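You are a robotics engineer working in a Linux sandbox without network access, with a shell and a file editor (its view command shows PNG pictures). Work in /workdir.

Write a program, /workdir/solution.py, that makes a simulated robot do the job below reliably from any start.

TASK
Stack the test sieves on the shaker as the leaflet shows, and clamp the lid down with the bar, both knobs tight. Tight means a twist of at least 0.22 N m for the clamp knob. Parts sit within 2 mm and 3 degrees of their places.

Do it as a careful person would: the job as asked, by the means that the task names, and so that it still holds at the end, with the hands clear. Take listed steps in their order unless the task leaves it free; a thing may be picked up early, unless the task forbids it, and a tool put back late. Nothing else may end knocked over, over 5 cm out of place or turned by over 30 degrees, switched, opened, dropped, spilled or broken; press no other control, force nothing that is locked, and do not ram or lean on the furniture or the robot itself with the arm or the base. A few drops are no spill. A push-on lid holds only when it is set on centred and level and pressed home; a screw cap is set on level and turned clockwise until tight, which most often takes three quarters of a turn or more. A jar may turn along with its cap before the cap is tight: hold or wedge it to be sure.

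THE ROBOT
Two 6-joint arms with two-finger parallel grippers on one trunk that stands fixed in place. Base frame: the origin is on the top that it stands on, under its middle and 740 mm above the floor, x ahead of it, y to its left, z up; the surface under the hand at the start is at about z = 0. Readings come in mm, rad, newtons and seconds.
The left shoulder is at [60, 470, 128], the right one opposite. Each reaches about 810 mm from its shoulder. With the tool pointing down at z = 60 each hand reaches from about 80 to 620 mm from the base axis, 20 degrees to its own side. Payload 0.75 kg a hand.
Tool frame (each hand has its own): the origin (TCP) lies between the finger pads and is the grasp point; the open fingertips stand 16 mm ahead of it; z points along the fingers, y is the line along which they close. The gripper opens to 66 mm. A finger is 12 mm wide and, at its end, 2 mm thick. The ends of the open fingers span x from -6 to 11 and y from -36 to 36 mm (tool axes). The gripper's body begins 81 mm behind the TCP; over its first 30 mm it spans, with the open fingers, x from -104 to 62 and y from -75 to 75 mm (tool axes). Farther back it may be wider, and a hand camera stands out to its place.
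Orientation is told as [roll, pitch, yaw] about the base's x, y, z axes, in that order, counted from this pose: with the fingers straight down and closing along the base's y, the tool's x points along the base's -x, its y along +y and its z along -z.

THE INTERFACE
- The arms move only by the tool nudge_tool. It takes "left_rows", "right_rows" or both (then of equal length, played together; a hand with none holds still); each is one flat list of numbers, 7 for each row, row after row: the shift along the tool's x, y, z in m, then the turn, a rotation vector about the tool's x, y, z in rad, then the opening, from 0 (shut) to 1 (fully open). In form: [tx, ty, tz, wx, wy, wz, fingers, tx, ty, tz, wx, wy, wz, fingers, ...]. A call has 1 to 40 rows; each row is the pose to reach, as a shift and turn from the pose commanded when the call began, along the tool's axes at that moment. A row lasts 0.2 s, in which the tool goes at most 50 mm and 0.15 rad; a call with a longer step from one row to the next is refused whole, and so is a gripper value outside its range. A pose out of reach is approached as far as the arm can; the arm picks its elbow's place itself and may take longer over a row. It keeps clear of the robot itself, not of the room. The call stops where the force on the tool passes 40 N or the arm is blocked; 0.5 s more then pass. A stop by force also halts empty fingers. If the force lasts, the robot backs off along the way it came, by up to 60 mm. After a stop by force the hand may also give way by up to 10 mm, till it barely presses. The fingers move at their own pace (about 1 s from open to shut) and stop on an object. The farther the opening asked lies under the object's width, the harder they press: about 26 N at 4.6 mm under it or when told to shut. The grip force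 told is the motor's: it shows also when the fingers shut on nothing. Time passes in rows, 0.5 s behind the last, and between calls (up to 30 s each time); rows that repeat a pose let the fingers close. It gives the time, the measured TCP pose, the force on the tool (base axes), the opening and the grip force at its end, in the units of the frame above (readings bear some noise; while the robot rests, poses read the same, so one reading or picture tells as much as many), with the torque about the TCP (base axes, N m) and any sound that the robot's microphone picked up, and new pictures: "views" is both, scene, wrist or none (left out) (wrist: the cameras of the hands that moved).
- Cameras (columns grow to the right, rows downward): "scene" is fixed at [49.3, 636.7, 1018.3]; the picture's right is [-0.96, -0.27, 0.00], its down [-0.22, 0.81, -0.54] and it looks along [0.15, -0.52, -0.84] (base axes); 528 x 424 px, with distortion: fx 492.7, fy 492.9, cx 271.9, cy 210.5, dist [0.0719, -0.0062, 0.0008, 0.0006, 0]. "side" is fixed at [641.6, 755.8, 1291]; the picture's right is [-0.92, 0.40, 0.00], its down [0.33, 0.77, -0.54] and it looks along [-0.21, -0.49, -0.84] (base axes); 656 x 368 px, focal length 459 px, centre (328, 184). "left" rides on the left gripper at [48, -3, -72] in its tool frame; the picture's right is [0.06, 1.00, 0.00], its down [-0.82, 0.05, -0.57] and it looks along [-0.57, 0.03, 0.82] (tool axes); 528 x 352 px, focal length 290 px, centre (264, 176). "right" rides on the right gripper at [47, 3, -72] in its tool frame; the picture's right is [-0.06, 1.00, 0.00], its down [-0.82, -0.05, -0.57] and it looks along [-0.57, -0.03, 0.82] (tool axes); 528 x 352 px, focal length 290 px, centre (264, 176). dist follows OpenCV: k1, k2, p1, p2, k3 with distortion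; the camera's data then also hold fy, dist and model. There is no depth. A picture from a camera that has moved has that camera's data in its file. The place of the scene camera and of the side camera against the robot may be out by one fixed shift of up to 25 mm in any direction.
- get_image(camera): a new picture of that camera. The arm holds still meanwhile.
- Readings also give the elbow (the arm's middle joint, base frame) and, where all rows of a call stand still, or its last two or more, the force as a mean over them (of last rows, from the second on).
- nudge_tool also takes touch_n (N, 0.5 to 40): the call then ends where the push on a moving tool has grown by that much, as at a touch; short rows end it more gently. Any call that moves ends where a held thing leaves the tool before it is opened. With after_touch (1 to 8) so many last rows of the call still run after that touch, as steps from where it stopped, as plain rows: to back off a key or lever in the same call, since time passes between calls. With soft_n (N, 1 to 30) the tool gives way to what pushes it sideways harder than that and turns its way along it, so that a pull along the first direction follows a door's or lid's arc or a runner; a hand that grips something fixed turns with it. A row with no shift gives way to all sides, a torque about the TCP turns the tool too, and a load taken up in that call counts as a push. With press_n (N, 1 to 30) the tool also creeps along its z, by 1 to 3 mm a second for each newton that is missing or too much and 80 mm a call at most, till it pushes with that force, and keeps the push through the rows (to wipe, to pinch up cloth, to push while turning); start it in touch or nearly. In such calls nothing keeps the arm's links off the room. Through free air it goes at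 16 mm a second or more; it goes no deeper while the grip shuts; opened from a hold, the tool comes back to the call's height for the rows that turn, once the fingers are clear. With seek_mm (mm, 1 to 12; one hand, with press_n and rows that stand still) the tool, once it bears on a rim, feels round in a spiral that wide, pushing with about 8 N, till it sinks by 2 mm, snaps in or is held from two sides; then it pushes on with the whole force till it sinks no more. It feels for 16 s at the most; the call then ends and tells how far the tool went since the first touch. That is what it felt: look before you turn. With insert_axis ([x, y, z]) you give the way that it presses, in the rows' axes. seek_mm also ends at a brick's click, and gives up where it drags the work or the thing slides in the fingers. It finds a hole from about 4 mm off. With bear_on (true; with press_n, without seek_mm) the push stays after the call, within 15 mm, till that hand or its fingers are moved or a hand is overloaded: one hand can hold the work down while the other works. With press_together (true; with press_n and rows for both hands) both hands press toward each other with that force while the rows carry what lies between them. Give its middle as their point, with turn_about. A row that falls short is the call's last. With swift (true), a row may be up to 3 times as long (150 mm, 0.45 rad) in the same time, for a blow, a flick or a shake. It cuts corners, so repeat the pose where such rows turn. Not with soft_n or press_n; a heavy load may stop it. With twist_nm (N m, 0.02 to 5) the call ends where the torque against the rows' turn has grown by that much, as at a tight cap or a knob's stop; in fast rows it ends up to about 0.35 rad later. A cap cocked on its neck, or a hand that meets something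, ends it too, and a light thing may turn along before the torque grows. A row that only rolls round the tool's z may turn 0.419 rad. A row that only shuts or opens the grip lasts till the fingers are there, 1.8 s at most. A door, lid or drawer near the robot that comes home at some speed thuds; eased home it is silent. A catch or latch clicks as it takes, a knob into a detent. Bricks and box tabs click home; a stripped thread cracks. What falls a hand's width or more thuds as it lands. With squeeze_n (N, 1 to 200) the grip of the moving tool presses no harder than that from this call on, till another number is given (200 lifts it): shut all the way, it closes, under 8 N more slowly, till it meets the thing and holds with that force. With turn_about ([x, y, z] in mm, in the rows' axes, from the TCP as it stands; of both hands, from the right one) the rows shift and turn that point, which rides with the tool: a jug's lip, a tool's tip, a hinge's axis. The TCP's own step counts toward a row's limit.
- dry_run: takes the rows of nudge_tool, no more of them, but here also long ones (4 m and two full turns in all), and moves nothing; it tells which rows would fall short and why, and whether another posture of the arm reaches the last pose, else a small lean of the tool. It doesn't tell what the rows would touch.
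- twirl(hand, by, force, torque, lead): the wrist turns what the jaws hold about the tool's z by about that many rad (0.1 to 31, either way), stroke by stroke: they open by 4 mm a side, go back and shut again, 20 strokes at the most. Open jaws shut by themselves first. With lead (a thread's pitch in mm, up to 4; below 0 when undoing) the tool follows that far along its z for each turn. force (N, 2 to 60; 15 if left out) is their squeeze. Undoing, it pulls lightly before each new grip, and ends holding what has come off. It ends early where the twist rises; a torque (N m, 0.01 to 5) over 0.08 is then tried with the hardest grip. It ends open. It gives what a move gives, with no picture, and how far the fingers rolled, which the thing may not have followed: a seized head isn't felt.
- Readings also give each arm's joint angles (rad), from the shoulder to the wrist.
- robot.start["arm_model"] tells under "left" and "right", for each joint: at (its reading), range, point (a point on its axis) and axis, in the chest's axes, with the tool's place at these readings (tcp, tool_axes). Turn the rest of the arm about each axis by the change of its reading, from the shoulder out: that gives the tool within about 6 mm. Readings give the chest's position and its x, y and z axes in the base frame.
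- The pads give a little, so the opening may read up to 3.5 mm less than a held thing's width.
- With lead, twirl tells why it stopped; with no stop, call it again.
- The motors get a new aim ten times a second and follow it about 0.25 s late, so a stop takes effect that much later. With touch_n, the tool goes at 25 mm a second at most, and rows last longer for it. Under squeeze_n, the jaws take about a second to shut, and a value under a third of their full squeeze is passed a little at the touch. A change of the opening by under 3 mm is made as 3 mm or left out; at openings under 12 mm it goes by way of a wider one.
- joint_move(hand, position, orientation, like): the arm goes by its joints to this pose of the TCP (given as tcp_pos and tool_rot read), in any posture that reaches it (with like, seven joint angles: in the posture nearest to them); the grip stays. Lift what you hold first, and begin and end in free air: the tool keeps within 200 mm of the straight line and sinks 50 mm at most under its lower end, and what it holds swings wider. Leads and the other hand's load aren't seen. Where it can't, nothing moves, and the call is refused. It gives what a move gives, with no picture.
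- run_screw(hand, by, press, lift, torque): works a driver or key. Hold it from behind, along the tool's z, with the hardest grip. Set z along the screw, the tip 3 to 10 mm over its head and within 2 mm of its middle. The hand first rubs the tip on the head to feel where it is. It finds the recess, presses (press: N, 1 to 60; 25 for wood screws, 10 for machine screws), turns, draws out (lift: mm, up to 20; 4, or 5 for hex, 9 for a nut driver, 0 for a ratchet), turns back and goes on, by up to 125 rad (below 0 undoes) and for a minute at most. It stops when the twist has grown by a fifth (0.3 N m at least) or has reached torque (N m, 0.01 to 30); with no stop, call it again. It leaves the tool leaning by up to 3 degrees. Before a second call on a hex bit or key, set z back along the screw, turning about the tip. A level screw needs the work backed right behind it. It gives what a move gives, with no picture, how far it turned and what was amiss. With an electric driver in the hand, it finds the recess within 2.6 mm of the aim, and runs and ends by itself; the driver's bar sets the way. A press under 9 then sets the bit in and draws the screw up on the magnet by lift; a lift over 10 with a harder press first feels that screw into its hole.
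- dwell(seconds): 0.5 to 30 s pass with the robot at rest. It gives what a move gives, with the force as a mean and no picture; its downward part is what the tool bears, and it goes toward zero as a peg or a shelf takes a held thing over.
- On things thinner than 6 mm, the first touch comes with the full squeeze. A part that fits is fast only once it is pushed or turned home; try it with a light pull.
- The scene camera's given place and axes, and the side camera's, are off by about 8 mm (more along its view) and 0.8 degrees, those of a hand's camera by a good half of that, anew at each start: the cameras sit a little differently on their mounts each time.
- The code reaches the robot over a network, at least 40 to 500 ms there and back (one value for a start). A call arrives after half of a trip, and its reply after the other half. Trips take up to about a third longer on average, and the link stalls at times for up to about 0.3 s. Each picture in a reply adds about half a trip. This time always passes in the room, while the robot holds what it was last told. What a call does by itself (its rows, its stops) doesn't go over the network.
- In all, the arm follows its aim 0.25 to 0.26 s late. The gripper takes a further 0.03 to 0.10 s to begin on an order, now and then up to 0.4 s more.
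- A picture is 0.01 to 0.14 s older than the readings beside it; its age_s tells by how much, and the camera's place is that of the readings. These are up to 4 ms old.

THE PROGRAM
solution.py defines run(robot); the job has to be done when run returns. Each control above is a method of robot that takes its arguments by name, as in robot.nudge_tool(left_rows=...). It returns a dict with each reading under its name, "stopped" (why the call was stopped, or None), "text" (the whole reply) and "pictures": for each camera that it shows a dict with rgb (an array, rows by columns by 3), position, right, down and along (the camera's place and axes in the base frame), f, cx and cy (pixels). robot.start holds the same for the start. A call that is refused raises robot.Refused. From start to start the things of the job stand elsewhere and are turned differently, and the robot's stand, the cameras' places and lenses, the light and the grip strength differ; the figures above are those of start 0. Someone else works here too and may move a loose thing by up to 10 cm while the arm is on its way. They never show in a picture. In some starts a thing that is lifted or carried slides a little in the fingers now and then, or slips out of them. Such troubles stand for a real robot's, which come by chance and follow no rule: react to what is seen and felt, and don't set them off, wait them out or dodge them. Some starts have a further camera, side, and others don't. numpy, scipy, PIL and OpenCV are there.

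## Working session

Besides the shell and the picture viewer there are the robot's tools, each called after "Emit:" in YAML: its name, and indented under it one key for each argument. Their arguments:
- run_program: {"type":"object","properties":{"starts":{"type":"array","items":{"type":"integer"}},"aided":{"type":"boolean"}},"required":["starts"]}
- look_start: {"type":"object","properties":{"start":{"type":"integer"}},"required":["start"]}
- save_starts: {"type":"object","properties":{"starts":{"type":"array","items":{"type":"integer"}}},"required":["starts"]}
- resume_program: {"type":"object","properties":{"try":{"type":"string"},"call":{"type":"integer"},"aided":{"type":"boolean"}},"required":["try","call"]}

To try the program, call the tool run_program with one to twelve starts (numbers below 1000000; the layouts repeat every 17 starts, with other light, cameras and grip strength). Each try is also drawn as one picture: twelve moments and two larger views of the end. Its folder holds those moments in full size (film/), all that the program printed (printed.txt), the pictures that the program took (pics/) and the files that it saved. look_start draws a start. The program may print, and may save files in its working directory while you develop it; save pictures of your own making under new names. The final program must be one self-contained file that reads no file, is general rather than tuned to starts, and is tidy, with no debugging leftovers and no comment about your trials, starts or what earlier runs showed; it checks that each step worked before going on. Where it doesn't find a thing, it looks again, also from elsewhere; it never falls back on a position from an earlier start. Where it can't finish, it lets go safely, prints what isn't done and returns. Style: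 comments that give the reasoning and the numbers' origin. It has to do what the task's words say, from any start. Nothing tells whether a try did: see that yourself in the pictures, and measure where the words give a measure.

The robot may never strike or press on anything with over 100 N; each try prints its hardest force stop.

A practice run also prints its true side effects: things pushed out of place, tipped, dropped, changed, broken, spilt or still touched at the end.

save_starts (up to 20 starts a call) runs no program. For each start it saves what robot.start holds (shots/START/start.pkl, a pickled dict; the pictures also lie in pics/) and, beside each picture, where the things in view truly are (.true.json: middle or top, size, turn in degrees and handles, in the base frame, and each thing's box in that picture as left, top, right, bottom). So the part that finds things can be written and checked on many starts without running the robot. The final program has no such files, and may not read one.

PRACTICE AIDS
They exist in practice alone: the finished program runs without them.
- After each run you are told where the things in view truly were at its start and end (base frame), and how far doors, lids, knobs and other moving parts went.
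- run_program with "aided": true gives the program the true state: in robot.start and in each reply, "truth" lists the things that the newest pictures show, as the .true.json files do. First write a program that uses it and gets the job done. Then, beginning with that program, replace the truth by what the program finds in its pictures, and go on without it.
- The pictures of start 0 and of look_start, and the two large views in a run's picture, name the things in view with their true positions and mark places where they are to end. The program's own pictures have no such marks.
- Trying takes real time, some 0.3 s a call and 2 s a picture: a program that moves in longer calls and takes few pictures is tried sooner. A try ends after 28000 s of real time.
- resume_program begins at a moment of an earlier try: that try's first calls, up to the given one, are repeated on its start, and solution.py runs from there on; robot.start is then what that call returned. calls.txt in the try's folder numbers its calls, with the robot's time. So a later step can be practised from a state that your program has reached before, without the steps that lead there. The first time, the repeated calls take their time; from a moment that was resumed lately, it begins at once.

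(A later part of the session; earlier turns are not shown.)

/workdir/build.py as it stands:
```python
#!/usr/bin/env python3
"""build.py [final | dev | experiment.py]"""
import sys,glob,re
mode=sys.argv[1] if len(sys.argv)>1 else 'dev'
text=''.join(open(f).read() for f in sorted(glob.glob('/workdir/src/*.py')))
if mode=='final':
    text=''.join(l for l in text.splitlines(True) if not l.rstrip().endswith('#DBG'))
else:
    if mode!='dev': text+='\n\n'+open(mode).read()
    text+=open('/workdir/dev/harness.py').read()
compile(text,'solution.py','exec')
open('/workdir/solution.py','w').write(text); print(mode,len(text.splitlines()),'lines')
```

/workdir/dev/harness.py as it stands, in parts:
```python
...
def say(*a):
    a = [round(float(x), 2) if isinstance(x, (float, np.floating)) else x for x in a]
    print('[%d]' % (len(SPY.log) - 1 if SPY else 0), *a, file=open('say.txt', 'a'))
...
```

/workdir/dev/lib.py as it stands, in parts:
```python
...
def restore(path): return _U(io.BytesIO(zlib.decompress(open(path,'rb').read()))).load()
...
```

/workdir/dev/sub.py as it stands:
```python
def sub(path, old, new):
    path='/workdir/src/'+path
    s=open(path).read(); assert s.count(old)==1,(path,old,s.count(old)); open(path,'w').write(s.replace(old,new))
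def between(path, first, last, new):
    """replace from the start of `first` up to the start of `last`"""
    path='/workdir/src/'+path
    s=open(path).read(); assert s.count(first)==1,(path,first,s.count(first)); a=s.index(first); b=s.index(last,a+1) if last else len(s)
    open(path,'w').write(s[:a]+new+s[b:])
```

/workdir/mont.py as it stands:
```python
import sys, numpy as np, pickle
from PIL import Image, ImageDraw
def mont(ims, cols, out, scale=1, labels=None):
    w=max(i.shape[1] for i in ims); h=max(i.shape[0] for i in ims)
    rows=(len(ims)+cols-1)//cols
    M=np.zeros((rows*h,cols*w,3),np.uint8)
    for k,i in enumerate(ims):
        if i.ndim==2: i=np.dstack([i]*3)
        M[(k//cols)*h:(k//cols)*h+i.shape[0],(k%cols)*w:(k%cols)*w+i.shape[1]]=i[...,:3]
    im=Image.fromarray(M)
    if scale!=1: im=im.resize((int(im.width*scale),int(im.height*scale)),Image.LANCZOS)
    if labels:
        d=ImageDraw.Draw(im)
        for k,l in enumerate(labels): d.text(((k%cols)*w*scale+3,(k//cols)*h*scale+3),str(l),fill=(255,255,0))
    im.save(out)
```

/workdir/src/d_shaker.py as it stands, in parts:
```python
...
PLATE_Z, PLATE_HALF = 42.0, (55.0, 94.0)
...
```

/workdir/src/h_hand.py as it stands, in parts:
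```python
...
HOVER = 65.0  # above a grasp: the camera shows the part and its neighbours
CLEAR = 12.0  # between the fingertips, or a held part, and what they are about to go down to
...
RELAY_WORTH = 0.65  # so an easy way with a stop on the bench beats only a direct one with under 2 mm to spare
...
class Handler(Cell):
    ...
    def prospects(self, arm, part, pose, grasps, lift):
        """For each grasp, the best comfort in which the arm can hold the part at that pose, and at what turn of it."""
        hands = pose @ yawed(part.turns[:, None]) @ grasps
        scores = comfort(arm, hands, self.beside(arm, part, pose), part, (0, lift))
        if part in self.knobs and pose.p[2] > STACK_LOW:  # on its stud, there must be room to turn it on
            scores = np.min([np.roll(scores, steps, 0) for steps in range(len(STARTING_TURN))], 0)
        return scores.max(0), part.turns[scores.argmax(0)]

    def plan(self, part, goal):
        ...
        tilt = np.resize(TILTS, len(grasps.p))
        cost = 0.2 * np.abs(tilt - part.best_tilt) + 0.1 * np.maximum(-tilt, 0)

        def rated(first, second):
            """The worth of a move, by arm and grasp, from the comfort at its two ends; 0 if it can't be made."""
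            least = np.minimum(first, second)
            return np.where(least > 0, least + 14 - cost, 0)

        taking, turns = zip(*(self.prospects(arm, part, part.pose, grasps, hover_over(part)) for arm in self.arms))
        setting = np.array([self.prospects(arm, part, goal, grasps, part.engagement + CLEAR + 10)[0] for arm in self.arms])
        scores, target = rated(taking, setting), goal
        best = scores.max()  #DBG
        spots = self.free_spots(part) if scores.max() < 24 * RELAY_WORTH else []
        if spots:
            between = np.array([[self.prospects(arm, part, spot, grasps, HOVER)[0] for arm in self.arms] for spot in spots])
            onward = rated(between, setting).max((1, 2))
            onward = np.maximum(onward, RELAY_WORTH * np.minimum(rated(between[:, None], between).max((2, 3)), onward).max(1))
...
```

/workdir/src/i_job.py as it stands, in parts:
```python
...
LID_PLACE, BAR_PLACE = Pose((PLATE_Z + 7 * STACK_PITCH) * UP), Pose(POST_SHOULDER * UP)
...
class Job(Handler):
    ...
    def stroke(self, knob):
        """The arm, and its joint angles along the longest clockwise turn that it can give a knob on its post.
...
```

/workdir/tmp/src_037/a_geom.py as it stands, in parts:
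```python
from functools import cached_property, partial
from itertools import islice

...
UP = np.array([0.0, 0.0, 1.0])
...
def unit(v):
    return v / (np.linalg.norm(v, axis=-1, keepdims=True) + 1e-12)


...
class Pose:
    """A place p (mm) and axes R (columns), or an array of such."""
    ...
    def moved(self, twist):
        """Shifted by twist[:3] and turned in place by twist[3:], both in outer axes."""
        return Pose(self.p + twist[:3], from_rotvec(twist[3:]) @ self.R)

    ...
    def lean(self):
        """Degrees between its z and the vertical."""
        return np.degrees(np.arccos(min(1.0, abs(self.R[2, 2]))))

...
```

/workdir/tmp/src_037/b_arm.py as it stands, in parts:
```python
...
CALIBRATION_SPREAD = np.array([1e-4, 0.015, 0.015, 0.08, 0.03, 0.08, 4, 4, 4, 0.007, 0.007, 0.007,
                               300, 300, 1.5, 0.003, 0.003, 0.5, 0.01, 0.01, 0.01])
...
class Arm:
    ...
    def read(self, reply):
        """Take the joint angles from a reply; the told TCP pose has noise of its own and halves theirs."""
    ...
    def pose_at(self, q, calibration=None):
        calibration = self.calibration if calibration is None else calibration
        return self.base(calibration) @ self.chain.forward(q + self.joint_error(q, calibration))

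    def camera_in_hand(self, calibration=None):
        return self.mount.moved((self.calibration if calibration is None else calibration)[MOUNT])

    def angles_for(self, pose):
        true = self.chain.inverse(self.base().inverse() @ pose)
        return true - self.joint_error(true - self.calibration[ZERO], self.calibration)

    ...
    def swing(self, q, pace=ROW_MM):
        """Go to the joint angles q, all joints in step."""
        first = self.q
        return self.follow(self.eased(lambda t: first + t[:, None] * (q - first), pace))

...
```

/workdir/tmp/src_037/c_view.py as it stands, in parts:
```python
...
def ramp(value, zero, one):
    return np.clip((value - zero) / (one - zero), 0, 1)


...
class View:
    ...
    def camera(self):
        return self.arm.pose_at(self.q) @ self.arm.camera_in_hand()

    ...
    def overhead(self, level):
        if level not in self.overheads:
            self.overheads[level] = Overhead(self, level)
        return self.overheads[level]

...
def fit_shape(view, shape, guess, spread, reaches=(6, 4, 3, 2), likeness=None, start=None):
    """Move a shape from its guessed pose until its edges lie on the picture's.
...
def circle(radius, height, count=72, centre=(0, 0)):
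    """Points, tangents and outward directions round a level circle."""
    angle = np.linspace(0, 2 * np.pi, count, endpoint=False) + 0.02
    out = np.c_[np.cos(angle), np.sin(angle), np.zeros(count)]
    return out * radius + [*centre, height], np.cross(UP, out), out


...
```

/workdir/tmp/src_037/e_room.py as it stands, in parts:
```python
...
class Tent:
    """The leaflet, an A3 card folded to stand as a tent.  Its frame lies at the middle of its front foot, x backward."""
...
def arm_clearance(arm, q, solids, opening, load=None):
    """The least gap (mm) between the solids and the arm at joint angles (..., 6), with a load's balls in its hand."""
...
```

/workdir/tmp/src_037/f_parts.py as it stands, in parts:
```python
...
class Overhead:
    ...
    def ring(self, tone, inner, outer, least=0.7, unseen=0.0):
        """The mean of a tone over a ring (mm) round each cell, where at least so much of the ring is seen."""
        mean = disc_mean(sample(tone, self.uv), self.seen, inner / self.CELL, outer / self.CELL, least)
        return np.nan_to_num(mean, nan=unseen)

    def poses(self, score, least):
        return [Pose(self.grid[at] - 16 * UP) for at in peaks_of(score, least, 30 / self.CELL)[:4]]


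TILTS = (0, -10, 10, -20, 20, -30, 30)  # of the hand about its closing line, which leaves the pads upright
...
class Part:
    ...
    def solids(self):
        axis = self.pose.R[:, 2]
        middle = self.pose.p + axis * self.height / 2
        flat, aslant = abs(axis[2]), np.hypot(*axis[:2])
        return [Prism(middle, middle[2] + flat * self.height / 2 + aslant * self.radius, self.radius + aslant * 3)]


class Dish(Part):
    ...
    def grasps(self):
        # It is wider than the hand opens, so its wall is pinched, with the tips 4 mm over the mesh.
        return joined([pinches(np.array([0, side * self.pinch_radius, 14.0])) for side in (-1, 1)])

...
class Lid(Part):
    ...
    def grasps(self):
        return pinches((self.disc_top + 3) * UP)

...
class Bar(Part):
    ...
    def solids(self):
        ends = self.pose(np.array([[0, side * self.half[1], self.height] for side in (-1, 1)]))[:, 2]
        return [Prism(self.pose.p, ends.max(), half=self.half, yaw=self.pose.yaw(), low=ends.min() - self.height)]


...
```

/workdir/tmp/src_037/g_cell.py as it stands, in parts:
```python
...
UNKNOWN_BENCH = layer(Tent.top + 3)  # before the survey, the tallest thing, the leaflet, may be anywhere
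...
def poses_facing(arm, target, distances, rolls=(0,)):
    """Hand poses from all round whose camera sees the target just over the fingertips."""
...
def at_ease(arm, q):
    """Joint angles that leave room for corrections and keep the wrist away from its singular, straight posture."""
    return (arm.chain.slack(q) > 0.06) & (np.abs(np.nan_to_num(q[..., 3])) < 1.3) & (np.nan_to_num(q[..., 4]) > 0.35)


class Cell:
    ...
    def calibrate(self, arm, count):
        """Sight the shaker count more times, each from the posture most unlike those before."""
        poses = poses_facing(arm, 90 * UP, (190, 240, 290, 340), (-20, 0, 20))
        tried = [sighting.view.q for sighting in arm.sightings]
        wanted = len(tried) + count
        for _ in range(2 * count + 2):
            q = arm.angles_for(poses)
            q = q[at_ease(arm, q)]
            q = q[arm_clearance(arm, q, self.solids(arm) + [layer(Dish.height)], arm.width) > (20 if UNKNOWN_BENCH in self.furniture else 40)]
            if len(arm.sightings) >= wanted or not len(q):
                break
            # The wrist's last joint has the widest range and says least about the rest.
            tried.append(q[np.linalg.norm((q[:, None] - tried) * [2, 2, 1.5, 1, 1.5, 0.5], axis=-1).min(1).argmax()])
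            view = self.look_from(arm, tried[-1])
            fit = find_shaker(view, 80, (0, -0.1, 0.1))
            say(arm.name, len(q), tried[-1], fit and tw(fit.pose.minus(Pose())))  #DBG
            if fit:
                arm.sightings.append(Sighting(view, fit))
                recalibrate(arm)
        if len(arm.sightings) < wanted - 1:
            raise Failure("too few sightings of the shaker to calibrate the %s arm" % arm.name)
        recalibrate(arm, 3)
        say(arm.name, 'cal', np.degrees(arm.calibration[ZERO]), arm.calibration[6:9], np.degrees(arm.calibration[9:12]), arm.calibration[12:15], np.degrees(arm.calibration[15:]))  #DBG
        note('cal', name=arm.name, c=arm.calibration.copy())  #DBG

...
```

```bash
cd /workdir && cat > tmp/q9.py <<'EOF'
exec(open('/workdir/dev/lib.py').read())
job=restore(sorted(glob.glob('runs/043_start68/ckpt_*.z'),key=lambda s:int(s.split('_')[-1][:-2]))[9])
print([p.placed for p in job.parts])
base0=[a.calibration.copy() for a in job.arms]
job.furniture=[]
for k in job.knobs: k.pose=None
def best(part,goal):
    part.pose=Pose([0,0,0]); g=part.grasps(); part.pose=None
    tilt=np.resize(TILTS,len(g.p)); s=np.array([job.prospects(a,part,goal,g,part.engagement+CLEAR+10)[0] for a in job.arms])
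    ok=s>0
    return '%4.1f/%2d'%(s.max(), np.abs(tilt)[ok.any(0)].min() if ok.any() else -1)
for x in (228,278,328,378):
  for y in (-130,-80,-30,20,70,120,170):
    for a,c in zip(job.arms,base0):
        a.calibration=c.copy(); a.calibration[12]+=328-x; a.calibration[13]+=20-y
    keep=[(p,p.pose) for p in job.parts]
    for p in job.parts: p.pose=None
    out=[best(job.dishes[0],Pose([0,0,42])),best(job.dishes[6],Pose([0,0,162])),best(job.lid,LID_PLACE)]
    for p,P in keep: p.pose=P
    out.append(best(job.bar,BAR_PLACE)); job.bar.pose=BAR_PLACE
    k=job.knobs[0]
    for post in (78,-78):
        out.append(best(k,Pose([0,post,228]))); k.pose=Pose([0,post,220])
        try: a,path=job.stroke(k); out.append('%s%2d t%2d'%(a.name[0],len(path),a.pose_at(path[0]).lean()))
        except Failure: out.append('NONE')
        k.pose=None
    arm=min(job.arms,key=lambda arm:np.linalg.norm(arm.shoulder))
    q=arm.angles_for(poses_facing(arm,192*UP,(180,210,240),(-20,0,20))); q=q[at_ease(arm,q)]; q=q[arm_clearance(arm,q,job.solids(arm),66)>25]
    e=(arm.pose_at(q)@arm.camera_in_hand()).p
    cal=[]
    for a in job.arms:
        q=a.angles_for(poses_facing(a,90*UP,(190,240,290,340),(-20,0,20))); q=q[at_ease(a,q)]
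        cal.append(int((arm_clearance(a,q,job.solids(a)+[UNKNOWN_BENCH],66)>20).sum()))
    print(x,'%4d'%y,*out,'eye',round(np.hypot(*e[:,:2].T).min()),cal,sep='  ')
EOF
python tmp/q9.py
```

```text
[np.True_, np.True_, np.True_, np.True_, np.True_, np.True_, np.True_, True, np.True_, False, False]
228  -130  10.2/ 0  10.4/ 0  10.3/ 0  10.3/ 0  10.3/ 0  r43 t 0  10.4/ 0  r43 t 0  eye  13  [12, 74]
228   -80  10.2/ 0  10.3/ 0  10.3/ 0  10.2/ 0  10.2/10  l43 t 0  10.4/ 0  r44 t 0  eye  13  [26, 54]
228   -30  10.2/ 0  10.3/ 0  10.2/ 0  10.2/ 0  10.3/ 0  l43 t 0  10.3/ 0  r43 t 0  eye  13  [34, 41]
228    20  10.2/ 0  10.3/ 0  10.2/ 0  10.2/ 0  10.3/ 0  l44 t 0  10.3/ 0  r43 t 0  eye  13  [47, 26]
228    70  10.2/ 0  10.3/ 0  10.3/ 0  10.3/ 0  10.4/ 0  l43 t 0  10.2/ 0  r43 t 0  eye  13  [72, 19]
228   120  10.2/ 0  10.4/ 0  10.3/ 0  10.3/ 0  10.4/ 0  l43 t 0  10.3/ 0  l43 t 0  eye  13  [90, 11]
228   170  10.2/ 0  10.4/ 0  10.4/ 0  10.3/ 0  10.4/ 0  l44 t 0  10.3/ 0  l44 t 0  eye  13  [94, 2]
278  -130  10.2/ 0  10.4/ 0  10.3/ 0  10.3/ 0  10.3/ 0  r44 t 0  10.4/ 0  r43 t 0  eye  13  [7, 77]
278   -80  10.2/ 0  10.3/ 0  10.3/ 0  10.3/ 0  10.2/10  r18 t10  10.4/ 0  r44 t 0  eye  13  [31, 62]
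278   -30  10.2/ 0  10.3/ 0  10.3/ 0  10.3/ 0  10.3/ 0  l43 t 0  10.3/ 0  r43 t 0  eye  13  [38, 40]
278    20  10.2/ 0  10.3/ 0  10.3/ 0  10.3/ 0  10.3/ 0  l44 t 0  10.3/ 0  r44 t 0  eye  13  [51, 28]
278    70  10.2/ 0  10.3/ 0  10.3/ 0  10.3/ 0  10.4/ 0  l43 t 0  10.2/10  r21 t10  eye  13  [72, 20]
278   120  10.2/ 0  10.4/ 0  10.4/ 0  10.4/ 0  10.4/ 0  l43 t 0  10.3/ 0  l43 t 0  eye  13  [88, 8]
278   170  10.2/ 0  10.4/ 0  10.4/ 0  10.4/ 0  10.4/ 0  l44 t 0  10.3/ 0  l43 t 0  eye  13  [99, 4]
328  -130  10.2/ 0  10.3/ 0  10.4/ 0  10.3/ 0  10.3/10  r43 t 0  10.4/ 0  r43 t 0  eye  13  [6, 77]
328   -80  10.2/ 0  10.3/ 0  10.3/ 0  10.3/ 0  10.2/20  r17 t20  10.4/ 0  r43 t 0  eye  13  [28, 54]
328   -30  10.2/ 0  10.3/ 0  10.3/ 0  10.3/10  10.3/10  l43 t 0  10.3/ 0  r43 t 0  eye  13  [44, 38]
328    20  10.2/ 0  10.3/ 0  10.3/10  10.3/10  10.3/ 0  l43 t 0  10.3/ 0  r43 t 0  eye  13  [53, 28]
328    70  10.2/ 0  10.3/ 0  10.3/ 0  10.3/ 0  10.3/ 0  l43 t 0  10.2/20  r18 t20  eye  13  [65, 21]
328   120  10.2/ 0  10.4/ 0  10.4/ 0  10.4/ 0  10.4/ 0  l44 t 0  10.3/10  l24 t 9  eye  13  [97, 7]
328   170  10.2/ 0  10.4/ 0  10.4/ 0  10.4/ 0  10.4/ 0  l43 t 0  10.3/ 0  l43 t 0  eye  13  [115, 5]
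378  -130  10.2/ 0  10.4/ 0  10.3/ 0  10.3/ 0  10.3/10  r20 t20  10.4/ 0  r43 t 0  eye  13  [6, 73]
378   -80  10.2/ 0  10.3/ 0  10.3/ 0  10.3/ 0  10.2/20  l16 t29  10.3/ 0  r43 t 0  eye  13  [13, 51]
378   -30  10.2/ 0  10.3/ 0  10.3/10  10.2/20  10.3/10  l20 t19  10.3/ 0  r43 t 0  eye  13  [38, 38]
378    20  10.2/ 0  10.3/ 0  10.3/10  10.2/20  10.3/ 0  l43 t 0  10.3/10  r17 t10  eye  13  [53, 30]
378    70  10.2/ 0  10.3/ 0  10.3/ 0  10.3/10  10.3/ 0  l44 t 0  10.2/20  r16 t30  eye  13  [60, 14]
378   120  10.2/ 0  10.3/ 0  10.3/ 0  10.3/ 0  10.3/ 0  l43 t 0  10.3/20  l18 t19  eye  13  [82, 6]
378   170  10.2/ 0  10.4/ 0  10.4/ 0  10.3/ 0  10.4/ 0  l43 t 0  10.3/ 0  l43 t 0  eye  13  [107, 1]
```

```bash
cd /workdir && ./build.py final && grep -n "VERBOSE\|say(\|note(\|traceback\|checkpoint\|JOB\|DBG\|tw(" solution.py; awk 'length>120{print FILENAME": "FNR": "length": "$0}' src/*.py | grep -v DBG | cut -c1-190; python - <<'EOF'
import ast,re,collections
t=open('/workdir/solution.py').read(); tree=ast.parse(t)
names=collections.Counter(re.findall(r'[A-Za-z_]\w*',t))
for n in ast.walk(tree):
    if isinstance(n,(ast.FunctionDef,ast.ClassDef)) and names[n.name]<2: print('unused def',n.name)
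    if isinstance(n,ast.Name) and isinstance(n.ctx,ast.Store) and names[n.id]<2: print('unused',n.id,n.lineno)
    if isinstance(n,ast.Attribute) and isinstance(n.ctx,ast.Store) and names[n.attr]<2: print('unused attr',n.attr,n.lineno)
for f in ast.walk(tree):
    if isinstance(f,ast.FunctionDef):
        st={n.id for n in ast.walk(f) if isinstance(n,ast.Name) and isinstance(n.ctx,ast.Store)}|{a.arg for a in f.args.args}
        ld={n.id for n in ast.walk(f) if isinstance(n,ast.Name) and isinstance(n.ctx,ast.Load)}
        u=st-ld-{'_','self'}
        if u: print(f.name,f.lineno,u)
EOF
```

```text
final 2108 lines
src/b_arm.py: 192: 123:             # Left aimed ahead for more rows than rest, a joint would creep on; aimed at the middle of its band, it stands.
src/c_view.py: 4: 126: # What an edge is known by: any step; a darker inside; a darker or less green one, which no shadow has; or the inside's paint.
src/c_view.py: 27: 122:     """How much (0 to 1) each pixel of a colour-balanced picture looks like bare bench, black, or bare metal and paper."""
src/c_view.py: 54: 132:         return (ramp(off, 1.3 * slack, 0.7 * slack) * ramp(self.saturation, 0.38 * saturation, 0.7 * saturation)).astype(np.float32)
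src/c_view.py: 138: 125:         return offsets[best + 1] + np.clip(0.25 * (a - c) / np.minimum(a - 2 * b + c, -1e-6), -0.25, 0.25), peaks[rows, best]
src/d_shaker.py: 117: 125:             fit = fit_shape(view, shaker_edges, flat.pose, spread, (5, 4, 3, 2, 2), start=Pose(pivot - PLATE_Z * R[:, 2], R))
src/d_shaker.py: 168: 123:         arm.calibration = least_squares(misfit, arm.calibration, x_scale=np.minimum(CALIBRATION_SPREAD, 10), max_nfev=40).x
src/e_room.py: 33: 121:     """The leaflet, an A3 card folded to stand as a tent.  Its frame lies at the middle of its front foot, x backward."""
src/e_room.py: 76: 123:                       + [[x, y, z, 17] for x, z in ((-91, -110), (-68, -121), (-45, -126)) for y in (-10, 10)]  # a housing
src/f_parts.py: 88: 123:         tipped = [guess.moved(np.r_[tilt * (20 * out + 30 * UP), tilt * along]) for _, along, out in zip(*circle(1, 0, 6))]
src/f_parts.py: 224: 121:         score = overhead.ring(paint, 35, 42, 0.55) - overhead.ring(paint, 0, 20, 0.3) - overhead.ring(paint, 56, 62, 0.3)
src/f_parts.py: 373: 121:             back, along = np.cos(yaw) * x + np.sin(yaw) * y, np.abs(np.cos(yaw) * y - np.sin(yaw) * x) - Tent.half_length
src/g_cell.py: 21: 129:     return Pose(target - np.einsum("nij,nj->ni", R, camera.p + distance[:, None] * (camera.R @ unit(np.array([0, -0.2, 1])))), R)
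src/g_cell.py: 65: 126:         trouble = "there is no free way" if way is None else next(filter(None, (arm.swing(each, pace) for each in way)), None)
src/g_cell.py: 113: 142:             q = q[arm_clearance(arm, q, self.solids(arm) + [layer(Dish.height)], arm.width) > (20 if UNKNOWN_BENCH in self.furniture else 40)]
src/h_hand.py: 55: 122:         Where no arm reaches both places well with one grasp, the part is set down on the bench in between, once or twice.
src/h_hand.py: 68: 123:         setting = np.array([self.prospects(arm, part, goal, grasps, part.engagement + CLEAR + 10)[0] for arm in self.arms])
src/h_hand.py: 73: 124:             between = np.array([[self.prospects(arm, part, spot, grasps, HOVER)[0] for arm in self.arms] for spot in spots])
src/h_hand.py: 75: 126:             onward = np.maximum(onward, RELAY_WORTH * np.minimum(rated(between[:, None], between).max((2, 3)), onward).max(1))
src/i_job.py: 19: 124:         """How far the lid lies off the axis.  Held against the shaker in one picture from above, that is good to 0.3 mm."""
src/i_job.py: 190: 124:         yield "lay the bar over the lid", partial(self.persist, self.cover, "the stack does not stay upright under the bar")
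unused def __matmul__
unused def __getitem__
unused def __call__
aside 771 {'z'}
aside 787 {'z'}
likeness 993 {'view'}
edges 1154 {'near'}
```

```bash
cd /workdir && cat > tmp/ed.py <<'EOF'
exec(open('/workdir/dev/sub.py').read())
sub('a_geom.py','from functools import cached_property, partial\n','''"""Stack the test sieves on the shaker, lay the bar over the lid and tighten both knobs.

The motors' readings are some degrees off and the joints are soft, so the work goes by the hand cameras:

1. Each arm sights the empty shaker from several postures and is calibrated on it.  All poses are in its frame.
2. Pictures from above give the loose parts, and a map of what else stands on the bench.
3. Each part is looked at before the grasp, in the fingers, and after it is let go.  What has been moved, has
   slipped or sits cocked is found again and taken anew.  What no arm can bring in one go stops over on the bench.
4. The stack is drawn upright by the lid, the bar is laid on, and the knobs are run down and tightened by feel.

Lengths are in mm and angles in rad unless they say otherwise.
"""

from functools import cached_property, partial
''')
sub('b_arm.py','''            # Left aimed ahead for more rows than rest, a joint would creep on; aimed at the middle of its band, it stands.
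''','''            # Kept aimed ahead for long, a joint would creep on; aimed at the middle of its band, it stands.
''')
sub('c_view.py','''# What an edge is known by: any step; a darker inside; a darker or less green one, which no shadow has; or the inside's paint.
''','''# What an edge is known by: any step; a darker inside; a darker or less green one, which no
# shadow has; or the inside's paint.
''')
sub('c_view.py','''looks like bare bench, black, or bare metal and paper."""''','''looks like bare bench, black, or metal and paper."""''')
sub('c_view.py','''        return (ramp(off, 1.3 * slack, 0.7 * slack) * ramp(self.saturation, 0.38 * saturation, 0.7 * saturation)).astype(np.float32)
''','''        strong = ramp(self.saturation, 0.38 * saturation, 0.7 * saturation)
        return (ramp(off, 1.3 * slack, 0.7 * slack) * strong).astype(np.float32)
''')
sub('c_view.py','''        return offsets[best + 1] + np.clip(0.25 * (a - c) / np.minimum(a - 2 * b + c, -1e-6), -0.25, 0.25), peaks[rows, best]
''','''        vertex = np.clip(0.25 * (a - c) / np.minimum(a - 2 * b + c, -1e-6), -0.25, 0.25)  # of a parabola through them
        return offsets[best + 1] + vertex, peaks[rows, best]
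''')
sub('d_shaker.py','''            fit = fit_shape(view, shaker_edges, flat.pose, spread, (5, 4, 3, 2, 2), start=Pose(pivot - PLATE_Z * R[:, 2], R))
''','''            start = Pose(pivot - PLATE_Z * R[:, 2], R)
            fit = fit_shape(view, shaker_edges, flat.pose, spread, (5, 4, 3, 2, 2), start=start)
''')
sub('d_shaker.py','''        arm.calibration = least_squares(misfit, arm.calibration, x_scale=np.minimum(CALIBRATION_SPREAD, 10), max_nfev=40).x
''','''        scale = np.minimum(CALIBRATION_SPREAD, 10)
        arm.calibration = least_squares(misfit, arm.calibration, x_scale=scale, max_nfev=40).x
''')
sub('e_room.py','''an A3 card folded to stand as a tent.  Its frame lies at the middle of its front foot, x backward."""''','''an A3 card folded into a tent.  Its frame lies at the middle of its front foot, x backward."""''')
sub('e_room.py','''for x, z in ((-91, -110), (-68, -121), (-45, -126)) for y in (-10, 10)]  # a housing
''','''for x, z in ((-91, -110), (-68, -121), (-45, -126))  # a housing
                         for y in (-10, 10)]
''')
sub('f_parts.py','''        tipped = [guess.moved(np.r_[tilt * (20 * out + 30 * UP), tilt * along]) for _, along, out in zip(*circle(1, 0, 6))]
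''','''        tipped = [guess.moved(tilt * np.r_[20 * out + 30 * UP, along]) for _, along, out in zip(*circle(1, 0, 6))]
''')
sub('f_parts.py','''        score = overhead.ring(paint, 35, 42, 0.55) - overhead.ring(paint, 0, 20, 0.3) - overhead.ring(paint, 56, 62, 0.3)
        return overhead.poses(score, 0.22)
''','''        rim, within, outside = (overhead.ring(paint, *ring) for ring in ((35, 42, 0.55), (0, 20, 0.3), (56, 62, 0.3)))
        return overhead.poses(rim - within - outside, 0.22)
''')
sub('f_parts.py','''            back, along = np.cos(yaw) * x + np.sin(yaw) * y, np.abs(np.cos(yaw) * y - np.sin(yaw) * x) - Tent.half_length
''','''            back = np.cos(yaw) * x + np.sin(yaw) * y
            along = np.abs(np.cos(yaw) * y - np.sin(yaw) * x) - Tent.half_length
''')
sub('g_cell.py','''    return Pose(target - np.einsum("nij,nj->ni", R, camera.p + distance[:, None] * (camera.R @ unit(np.array([0, -0.2, 1])))), R)
''','''    in_hand = camera.p + distance[:, None] * (camera.R @ unit(np.array([0, -0.2, 1])))
    return Pose(target - np.einsum("nij,nj->ni", R, in_hand), R)
''')
sub('g_cell.py','''        trouble = "there is no free way" if way is None else next(filter(None, (arm.swing(each, pace) for each in way)), None)
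''','''        trouble = next(filter(None, (arm.swing(each, pace) for each in way)), None) if way else "there is no free way"
''')
sub('g_cell.py','''        wanted = len(tried) + count
''','''        wanted = len(tried) + count
        room = 20 if UNKNOWN_BENCH in self.furniture else 40  # over the tallest thing, there is little reach to spare
''')
sub('g_cell.py','''arm.width) > (20 if UNKNOWN_BENCH in self.furniture else 40)]''','''arm.width) > room]''')
sub('h_hand.py','''        Where no arm reaches both places well with one grasp, the part is set down on the bench in between, once or twice.
''','''        Where no arm reaches both places well with one grasp, the part stops over on the bench, once or twice.
''')
sub('h_hand.py','''        setting = np.array([self.prospects(arm, part, goal, grasps, part.engagement + CLEAR + 10)[0] for arm in self.arms])
        scores, target = rated(taking, setting), goal
''','''        setting = comforts(goal, part.engagement + CLEAR + 10)
        scores, target = rated(taking, setting), goal
''')
sub('h_hand.py','''        taking, turns = zip(''','''        def comforts(pose, lift):
            return np.array([self.prospects(arm, part, pose, grasps, lift)[0] for arm in self.arms])

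        taking, turns = zip(''')
sub('h_hand.py','''            between = np.array([[self.prospects(arm, part, spot, grasps, HOVER)[0] for arm in self.arms] for spot in spots])
            onward = rated(between, setting).max((1, 2))
            onward = np.maximum(onward, RELAY_WORTH * np.minimum(rated(between[:, None], between).max((2, 3)), onward).max(1))
''','''            between = np.array([comforts(spot, HOVER) for spot in spots])
            onward, hops = rated(between, setting).max((1, 2)), rated(between[:, None], between).max((2, 3))
            onward = np.maximum(onward, RELAY_WORTH * np.minimum(hops, onward).max(1))
''')
sub('i_job.py','''"""How far the lid lies off the axis.  Held against the shaker in one picture from above, that is good to 0.3 mm."""''','''"""How far the lid lies off the axis.  Seen with the shaker in one picture from above, it is good to 0.3 mm."""''')
sub('i_job.py','''partial(self.persist, self.cover, "the stack does not stay upright under the bar")''','''partial(self.persist, self.cover, "the stack does not stay upright")''')
EOF
python tmp/ed.py && ./build.py final && awk 'length>120{print FNR": "length}' solution.py; grep -n "#" solution.py | grep -i "start [0-9]\|trial\|run [0-9]\|earlier\|layout\|practice\|tried\|observed\|showed"; grep -n "open(\|pickle\|import" solution.py; ./build.py dev; tail -50 src/i_job.py | grep -v DBG | tail -22
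```

```text
final 2133 lines
14:from functools import cached_property, partial
15:from itertools import islice
17:import cv2
18:import numpy as np
19:from scipy.optimize import least_squares
20:from scipy.sparse.csgraph import dijkstra
21:from scipy.spatial.transform import Rotation
dev 2229 lines
        for arm in 2 * sorted(self.arms, key=lambda arm: -np.abs(arm.q - HOME)[:5].max()):
            try:
                if arm.held:
                    self.let_go(arm)
                self.park(arm)
            except Failure as failure:
                print(failure)


def run(robot):
    job = Job(robot)
    to_do = list(job.steps())
    try:
        while to_do:
            to_do[0][1]()
            to_do.pop(0)
    except Exception as failure:  # whatever the cause, the hands still have to let go and come away
        print("Stopped: %s.  Not done: %s." % (failure, "; ".join(what for what, _ in to_do)))
    else:
        print("The sieves are stacked and the lid is clamped.")
    finally:
        job.withdraw()
```

Emit:
run_program:
  starts: [70,71,72,73,74,75]

```text
start 70: the program ran to its end; ended at 1618 s after 636 calls; force stops 0; side effects: none; picture: runs/044_start70/film.png
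truly, at the start (base frame, mm): sieve pan middle [449.0, 21.0, 14.0], turned 161.0 degrees; test sieve middle [302.0, 280.0, 14.0], turned 101.0 degrees; test sieve middle [180.0, -358.0, 14.0], turned -108.0 degrees; test sieve middle [458.0, 208.0, 14.0], turned 101.0 degrees; test sieve middle [152.0, -218.0, 14.0], turned -154.0 degrees; test sieve middle [195.0, 87.0, 14.0], turned 102.0 degrees; test sieve middle [104.0, 293.0, 14.0], turned -173.0 degrees; sieve lid middle [120.0, -30.0, 13.0], turned -156.0 degrees; clamp bar middle [344.0, -368.0, 6.0], turned -72.0 degrees; clamp knob middle [211.0, 391.0, 10.0], turned 74.0 degrees; clamp knob middle [420.0, 433.0, 10.0], turned -52.0 degrees; bar rest middle [463.0, -230.0, 7.0], turned -90.0 degrees
truly, at the end (base frame, mm): sieve pan middle [328.0, 20.0, 56.0], turned -119.0 degrees; test sieve middle [327.0, 20.0, 76.0], turned 22.0 degrees; test sieve middle [328.0, 21.0, 96.0], turned 42.0 degrees; test sieve middle [328.0, 20.0, 116.0], turned 32.0 degrees; test sieve middle [328.0, 19.0, 136.0], turned 26.0 degrees; test sieve middle [328.0, 20.0, 156.0], turned 171.0 degrees; test sieve middle [328.0, 20.0, 176.0], turned -4.0 degrees; sieve lid middle [328.0, 20.0, 195.0], turned 134.0 degrees; clamp bar middle [328.0, 21.0, 214.0], turned 90.0 degrees; clamp knob middle [328.0, -58.0, 230.0], turned 172.0 degrees; clamp knob middle [328.0, 98.0, 230.0], turned 97.0 degrees; bar rest middle [463.0, -230.0, 7.0], turned -90.0 degrees; sealed pellet jar middle [658.0, -540.0, 63.0], turned -85.0 degrees
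The sieves are stacked and the lid is clamped.

start 71: the program ran to its end; ended at 1684 s after 730 calls; force stops 0; side effects: none; picture: runs/044_start71/film.png
truly, at the start (base frame, mm): sieve pan middle [363.0, -58.0, 14.0], turned 179.0 degrees; test sieve middle [105.0, 158.0, 14.0], turned 76.0 degrees; test sieve middle [165.0, 38.0, 14.0], turned 121.0 degrees; test sieve middle [572.0, 511.0, 14.0], turned -66.0 degrees; test sieve middle [167.0, -248.0, 14.0], turned 142.0 degrees; test sieve middle [336.0, 529.0, 14.0], turned -56.0 degrees; test sieve middle [383.0, 332.0, 14.0], turned 1.0 degrees; sieve lid middle [289.0, -177.0, 13.0], turned 7.0 degrees; clamp bar middle [473.0, -171.0, 20.0], turned -91.0 degrees; clamp knob middle [217.0, 400.0, 10.0], turned -14.0 degrees; clamp knob middle [280.0, 305.0, 10.0], turned -73.0 degrees; leaflet middle [666.0, 137.0, 133.0], turned -88.0 degrees; sealed pellet jar middle [638.0, -540.0, 63.0], turned -84.0 degrees; sealed pellet jar middle [658.0, -440.0, 63.0], turned -85.0 degrees
truly, at the end (base frame, mm): sieve pan middle [328.0, 120.0, 56.0], turned 18.0 degrees; test sieve middle [328.0, 120.0, 76.0], turned 58.0 degrees; test sieve middle [328.0, 119.0, 96.0], turned 81.0 degrees; test sieve middle [328.0, 119.0, 116.0], turned -7.0 degrees; test sieve middle [328.0, 120.0, 136.0], turned -118.0 degrees; test sieve middle [329.0, 120.0, 156.0], turned -6.0 degrees; test sieve middle [329.0, 120.0, 176.0], turned 30.0 degrees; sieve lid middle [328.0, 120.0, 195.0], turned -4.0 degrees; clamp bar middle [328.0, 119.0, 214.0], turned 90.0 degrees; clamp knob middle [328.0, 198.0, 230.0], turned 57.0 degrees; clamp knob middle [328.0, 42.0, 230.0], turned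 89.0 degrees; sealed pellet jar middle [638.0, -540.0, 63.0], turned -84.0 degrees; sealed pellet jar middle [658.0, -440.0, 63.0], turned -85.0 degrees
The sieves are stacked and the lid is clamped.

start 72: the program ran to its end; ended at 1668 s after 699 calls; force stops 0; side effects: none; picture: runs/044_start72/film.png
truly, at the start (base frame, mm): sieve pan middle [337.0, -286.0, 14.0], turned -18.0 degrees; test sieve middle [212.0, -231.0, 14.0], turned -34.0 degrees; test sieve middle [246.0, -419.0, 14.0], turned 56.0 degrees; test sieve middle [412.0, 279.0, 14.0], turned 84.0 degrees; test sieve middle [153.0, 18.0, 14.0], turned 163.0 degrees; test sieve middle [275.0, 331.0, 14.0], turned -90.0 degrees; test sieve middle [401.0, 133.0, 14.0], turned 176.0 degrees; sieve lid middle [360.0, -455.0, 13.0], turned 176.0 degrees; clamp bar middle [563.0, -397.0, 8.0], turned -13.0 degrees; clamp knob middle [547.0, 240.0, 10.0], turned 179.0 degrees; clamp knob middle [476.0, -44.0, 10.0], turned 6.0 degrees; bar rest middle [476.0, -389.0, 7.0], turned -70.0 degrees
truly, at the end (base frame, mm): sieve pan middle [328.0, -79.0, 56.0], turned -159.0 degrees; test sieve middle [329.0, -79.0, 76.0], turned 166.0 degrees; test sieve middle [328.0, -80.0, 96.0], turned -54.0 degrees; test sieve middle [328.0, -80.0, 116.0], turned -77.0 degrees; test sieve middle [328.0, -80.0, 136.0], turned -159.0 degrees; test sieve middle [328.0, -80.0, 156.0], turned 80.0 degrees; test sieve middle [328.0, -80.0, 176.0], turned -105.0 degrees; sieve lid middle [327.0, -80.0, 195.0], turned 76.0 degrees; clamp bar middle [329.0, -79.0, 214.0], turned 90.0 degrees; clamp knob middle [328.0, -2.0, 230.0], turned 159.0 degrees; clamp knob middle [328.0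, -158.0, 230.0], turned -22.0 degrees; bar rest middle [476.0, -389.0, 7.0], turned -70.0 degrees
the purple sieve is not where it was; trying again
the yellow sieve slipped out of the fingers; trying again
the blue sieve slipped out of the fingers; trying again
The sieves are stacked and the lid is clamped.

start 73: the program ran to its end; ended at 1784 s after 735 calls; force stops 0; side effects: none; picture: runs/044_start73/film.png
truly, at the start (base frame, mm): sieve pan middle [300.0, -192.0, 14.0], turned 175.0 degrees; test sieve middle [516.0, 377.0, 14.0], turned -177.0 degrees; test sieve middle [217.0, -325.0, 14.0], turned -49.0 degrees; test sieve middle [406.0, 437.0, 14.0], turned 100.0 degrees; test sieve middle [178.0, -172.0, 14.0], turned 138.0 degrees; test sieve middle [132.0, 322.0, 14.0], turned -166.0 degrees; test sieve middle [178.0, 5.0, 14.0], turned 59.0 degrees; sieve lid middle [369.0, -381.0, 13.0], turned 50.0 degrees; clamp bar middle [483.0, -35.0, 6.0], turned 102.0 degrees; clamp knob middle [448.0, 266.0, 10.0], turned -166.0 degrees; clamp knob middle [251.0, 406.0, 10.0], turned -25.0 degrees; bar rest middle [463.0, -230.0, 7.0], turned -90.0 degrees; leaflet middle [645.0, -64.0, 133.0], turned -88.0 degrees
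truly, at the end (base frame, mm): sieve pan middle [329.0, 20.0, 56.0], turned 17.0 degrees; test sieve middle [329.0, 20.0, 76.0], turned 85.0 degrees; test sieve middle [329.0, 20.0, 96.0], turned 103.0 degrees; test sieve middle [328.0, 20.0, 116.0], turned -136.0 degrees; test sieve middle [327.0, 20.0, 136.0], turned -40.0 degrees; test sieve middle [327.0, 20.0, 156.0], turned 14.0 degrees; test sieve middle [328.0, 20.0, 176.0], turned -9.0 degrees; sieve lid middle [329.0, 20.0, 195.0], turned -129.0 degrees; clamp bar middle [327.0, 21.0, 214.0], turned 90.0 degrees; clamp knob middle [328.0, -58.0, 230.0], turned -122.0 degrees; clamp knob middle [328.0, 98.0, 230.0], turned 62.0 degrees; bar rest middle [463.0, -230.0, 7.0], turned -90.0 degrees; sealed pellet jar middle [658.0, -540.0, 63.0], turned -85.0 degrees
it isn't clear how the red sieve sits in the fingers; trying again
The sieves are stacked and the lid is clamped.

start 74: the program ran to its end; ended at 1812 s after 748 calls; force stops 0; side effects: none; picture: runs/044_start74/film.png
truly, at the start (base frame, mm): sieve pan middle [326.0, -92.0, 14.0], turned -7.0 degrees; test sieve middle [121.0, 187.0, 14.0], turned -135.0 degrees; test sieve middle [283.0, -346.0, 14.0], turned -19.0 degrees; test sieve middle [469.0, 454.0, 14.0], turned -65.0 degrees; test sieve middle [190.0, -34.0, 14.0], turned 72.0 degrees; test sieve middle [268.0, 366.0, 14.0], turned 76.0 degrees; test sieve middle [482.0, 37.0, 14.0], turned -11.0 degrees; sieve lid middle [319.0, -211.0, 13.0], turned -81.0 degrees; clamp bar middle [519.0, -221.0, 9.0], turned -42.0 degrees; clamp knob middle [457.0, 554.0, 10.0], turned 4.0 degrees; clamp knob middle [169.0, 318.0, 10.0], turned 83.0 degrees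; bar rest middle [478.0, -172.0, 7.0], turned -99.0 degrees; leaflet middle [646.0, 123.0, 133.0], turned -91.0 degrees
truly, at the end (base frame, mm): sieve pan middle [328.0, 121.0, 56.0], turned -161.0 degrees; test sieve middle [328.0, 120.0, 76.0], turned 13.0 degrees; test sieve middle [327.0, 120.0, 96.0], turned -140.0 degrees; test sieve middle [327.0, 120.0, 116.0], turned 26.0 degrees; test sieve middle [328.0, 120.0, 136.0], turned 52.0 degrees; test sieve middle [328.0, 120.0, 156.0], turned 139.0 degrees; test sieve middle [328.0, 120.0, 176.0], turned 28.0 degrees; sieve lid middle [327.0, 121.0, 195.0], turned 79.0 degrees; clamp bar middle [327.0, 120.0, 214.0], turned -90.0 degrees; clamp knob middle [328.0, 198.0, 230.0], turned 85.0 degrees; clamp knob middle [328.0, 42.0, 230.0], turned -144.0 degrees; sealed pellet jar middle [638.0, -540.0, 63.0], turned -84.0 degrees; sealed pellet jar middle [658.0, -440.0, 63.0], turned -85.0 degrees
the pan is not where it was; trying again
The sieves are stacked and the lid is clamped.

start 75: the program ran to its end; ended at 1702 s after 720 calls; force stops 0; side effects: none; picture: runs/044_start75/film.png
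truly, at the start (base frame, mm): sieve pan middle [145.0, 49.0, 14.0], turned -13.0 degrees; test sieve middle [159.0, 223.0, 14.0], turned 103.0 degrees; test sieve middle [127.0, -159.0, 14.0], turned 76.0 degrees; test sieve middle [394.0, 426.0, 14.0], turned -19.0 degrees; test sieve middle [323.0, -135.0, 14.0], turned 6.0 degrees; test sieve middle [239.0, 446.0, 14.0], turned 114.0 degrees; test sieve middle [451.0, 279.0, 14.0], turned -85.0 degrees; sieve lid middle [424.0, -289.0, 13.0], turned 5.0 degrees; clamp bar middle [575.0, -222.0, 6.0], turned 63.0 degrees; clamp knob middle [467.0, 77.0, 10.0], turned 53.0 degrees; clamp knob middle [339.0, 302.0, 10.0], turned -7.0 degrees; bar rest middle [463.0, -130.0, 7.0], turned -90.0 degrees; leaflet middle [644.0, 150.0, 133.0], turned -84.0 degrees
truly, at the end (base frame, mm): sieve pan middle [328.0, 119.0, 56.0], turned -33.0 degrees; test sieve middle [328.0, 120.0, 76.0], turned -97.0 degrees; test sieve middle [328.0, 120.0, 96.0], turned 26.0 degrees; test sieve middle [328.0, 119.0, 116.0], turned -169.0 degrees; test sieve middle [328.0, 120.0, 136.0], turned -104.0 degrees; test sieve middle [328.0, 120.0, 156.0], turned 127.0 degrees; test sieve middle [328.0, 120.0, 176.0], turned -45.0 degrees; sieve lid middle [328.0, 120.0, 195.0], turned 35.0 degrees; clamp bar middle [328.0, 119.0, 214.0], turned -90.0 degrees; clamp knob middle [328.0, 42.0, 230.0], turned 43.0 degrees; clamp knob middle [328.0, 198.0, 230.0], turned 78.0 degrees; sealed pellet jar middle [638.0, -540.0, 63.0], turned -84.0 degrees; sealed pellet jar middle [658.0, -440.0, 63.0], turned -85.0 degrees
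the yellow sieve slipped out of the fingers; trying again
The sieves are stacked and the lid is clamped.
```

```bash
cd /workdir && cat > tmp/sum.py <<'EOF'
import sys,glob,re,numpy as np
for d in sorted(glob.glob('/workdir/runs/%s_*'%sys.argv[1])):
    t=open(d+'/say.txt').read()
    off=['%.1f'%np.hypot(*map(float,m.split()[:2])) for m in re.findall(r'OFFSET \[(.*?)\]',t)]
    tw=[]
    for m in re.findall(r'twists \[(.*?)\]',t,re.S):
        a=np.array(m.split(),float); tw.append('%.2f'%((a[1:]+a[:-1])/2).max() if len(a)>1 else '-')
    sk=len(re.findall('skirt',t)); pu=len(re.findall('pulled',t)); en=len(re.findall('ends',t))
    odd=[l[:110] for l in t.splitlines() if ('!!' in l and 'torque grew' not in l and 'left the tool' not in l) or ('SETBACK' in l and 'slipped' not in l)]
    print(d[-11:],'off',*off,'| twist',*tw,'| nests',sk,'pulls',pu,'ends',en,'plans',t.count('PLAN'),*['\n    '+o for o in odd])
EOF
python tmp/sum.py 044; grep -v "share.*iv" runs/044_start73/say.txt | grep -B14 -A12 "isn't clear" | cut -c1-150
```

```text
044_start70 off 0.6 0.3 | twist 0.45 0.42 0.41 0.41 | nests 8 pulls 2 ends 1 plans 11
044_start71 off 0.2 0.4 | twist 0.45 0.44 0.49 0.51 | nests 8 pulls 2 ends 1 plans 14
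044_start72 off 0.6 0.5 | twist 0.43 0.44 0.42 0.46 | nests 8 pulls 2 ends 1 plans 14 
    [113] SETBACK the purple sieve is not where it was
044_start73 off 0.6 0.9 | twist 0.45 0.49 0.46 0.45 | nests 8 pulls 8 ends 1 plans 12 
    [209] SETBACK it isn't clear how the red sieve sits in the fingers
044_start74 off 0.7 0.6 | twist 0.43 0.43 0.41 0.42 | nests 9 pulls 2 ends 1 plans 14 
    [88] SETBACK the pan is not where it was
044_start75 off 0.6 0.6 | twist 0.42 0.42 0.48 0.49 | nests 8 pulls 2 ends 1 plans 14
[183]    route 18 [[-25, -30, 183], [-11, 6, 235], [-27, 451, 326]]
[188]   pick red sieve [-1.89  0.79  0.6  -0.14 -0.02 -0.  ] [-150.34 -190.91   -0.42]
[190]    at [ 0.19 -0.67 -0.3   0.   -0.01  0.  ]
[191]   pick red sieve [-0.18 -0.05  0.49  0.01  0.27 -0.  ] [-150.52 -190.95    0.07]
[192]    at [-0.63 -0.58  1.08  0.03 -0.17  0.01]
[193]    width 1.8 32.9
[195]   hold  [56. 59.] w 1.8 [-0.31 -0.2  -0.76 -0.3  -0.5   0.28] share 0.76
[195]   bring 10.1 [ 1.19  0.58  1.   -0.18  1.28 -2.44]
[195]    route 18 [[-121, -217, 73], [-158, -144, 83], [-77, 21, 199], [-24, 30, 171]]
[200]   hold  [54. 55.] w 1.8 [-0.08 -0.18 -0.42 -0.14  0.15  0.03] share 0.72
[206]     over [ 0.82  0.47 13.23  0.22 -0.36  0.  ]
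[207]     down [-0.67  0.6   3.56  0.37 -0.61  0.37]
[208]     down [-0.5   0.88  4.27  0.46 -0.53  0.46]
[209]   hold  [30. 34.] w 2.1 [ 0.08 -0.02  0.23  0.04  0.26 -0.17] share 0.44
[209] SETBACK it isn't clear how the red sieve sits in the fingers
[209]   bring 10.27 [1.02 0.28 1.94 0.37 1.13 0.84]
[209]    route 18 [[-25, 31, 154], [-88, -13, 172], [-144, -163, 49]]
[215]     over [-0.18 -0.03 12.48  0.08  0.1   0.23]
[216]     down [0.6  1.4  0.64 0.23 0.09 0.05]
[219]   inspect red sieve [-0.56  1.27 -0.38  0.14  0.19  0.  ] share 0.88 scores 135.66 134.15
[219] PLAN red sieve 24.11 24.11 right tilt 20 to [  0.   0. 122.]
[222]   pick red sieve [-0.6   1.43 -0.71 -0.1   0.03  0.  ] [-150.6  -123.57   -0.71]
[223]    at [ 0.74  0.67  0.15  0.05 -0.01 -0.1 ]
[224]   pick red sieve [ 0.06 -0.05  0.56  0.25  0.02 -0.  ] [-150.54 -123.62   -0.15]
[225]    at [-0.24 -0.44  0.8   0.09 -0.14 -0.09]
[226]    width 1.8 33.1
[228]   hold  [60. 59.] w 1.8 [-0.3  -0.09 -0.64 -0.18 -0.36  0.52] share 0.78
```

```bash
cd /workdir && grep -v "share.*iv" runs/044_start73/say.txt | grep -A70 "checkpoint lay the bar" | grep "PLAN\|hold\|pulled\|over\|down\|bring" | cut -c1-150 | head -24;  grep "PLAN knob\|pulled" runs/044_start73/say.txt | cut -c1-150
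```

```text
[358] checkpoint lay the bar over the lid 358
[358] PLAN knob 20.18 20.18 left tilt 20 to [  0.  78. 228.]
[369]   hold  [49. 49.] w 34.8 [ 0.37 -0.04  0.04  0.03 -0.47  0.08] share 0.89
[369]   bring 10.28 [0.85 0.11 1.4  0.21 1.33 2.58]
[374]   hold  [50. 54.] w 34.8 [ 0.01 -0.02 -0.22  0.01  0.34  0.02] share 0.84
[376]     over [-0.21 -0.31  9.71 -0.14 -0.04 -0.08]
[377]     down [ 0.28  0.65  1.74 -0.42 -0.32  0.4 ]
[379]    pulled [0. 0. 0.] [0.52 0.37 0.03] rise 0.42
[467] checkpoint screw the left knob down 467
[467] PLAN knob 15.12 15.12 left tilt -30 to [  0. -78. 228.]
[480]   hold  [69. 71.] w 33.9 [-0.54 -0.05  0.78  0.03  0.04 -0.08] share 0.95
[480]   bring 10.13 [ 1.14  0.49  0.86 -0.12  1.28  0.27]
[484]   hold  [66. 66.] w 33.9 [-0.05 -0.01  0.34 -0.01 -0.34  0.02] share 0.9
[490]     over [ 0.2   1.41 12.    0.03 -0.13  0.27]
[491]     down [-0.12  0.38  2.41 -0.68 -0.38  0.07]
[493]    pulled [0. 0. 0.] [ 0.31 -0.84  0.84] rise 6.77
[494]   hold  [60. 68.] w 33.9 [ 0.21  0.02 -0.17 -0.01 -1.75  0.03] share 0.92
[500]     over [-1.24 -0.37 11.62 -0.13  0.08 -0.24]
[501]     down [-0.05  1.03  3.64 -0.45 -0.36 -0.02]
[503]    pulled [0. 0. 0.] [0.2  0.61 1.12] rise 3.02
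[504]   hold SLID [48. 70.] w 33.9 [-0.9   0.03  1.11 -0.07 -4.79  0.25] share 0.9
[510]     over [-0.96  1.82 18.48 -0.61 -0.42  0.13]
[511]     down [ 0.01 -0.6   1.5  -0.44 -0.14 -0.38]
[513]    pulled [2.   0.04 0.  ] [3.54 0.9  3.05] rise 3.23
[358] PLAN knob 20.18 20.18 left tilt 20 to [  0.  78. 228.]
[379]    pulled [0. 0. 0.] [0.52 0.37 0.03] rise 0.42
[467] PLAN knob 15.12 15.12 left tilt -30 to [  0. -78. 228.]
[493]    pulled [0. 0. 0.] [ 0.31 -0.84  0.84] rise 6.77
[503]    pulled [0. 0. 0.] [0.2  0.61 1.12] rise 3.02
[513]    pulled [2.   0.04 0.  ] [3.54 0.9  3.05] rise 3.23
[523]    pulled [0.97 1.75 0.  ] [2.33 2.77 1.21] rise 8.52
[533]    pulled [-1.03  1.71  0.  ] [0.18 2.96 1.05] rise 12.61
[539]    pulled [-2.   -0.04  0.  ] [-1.52 -0.1   1.  ] rise 11.15
[549]    pulled [-0.97 -1.75  0.  ] [ 0.48 -1.09  1.1 ] rise -0.09
```

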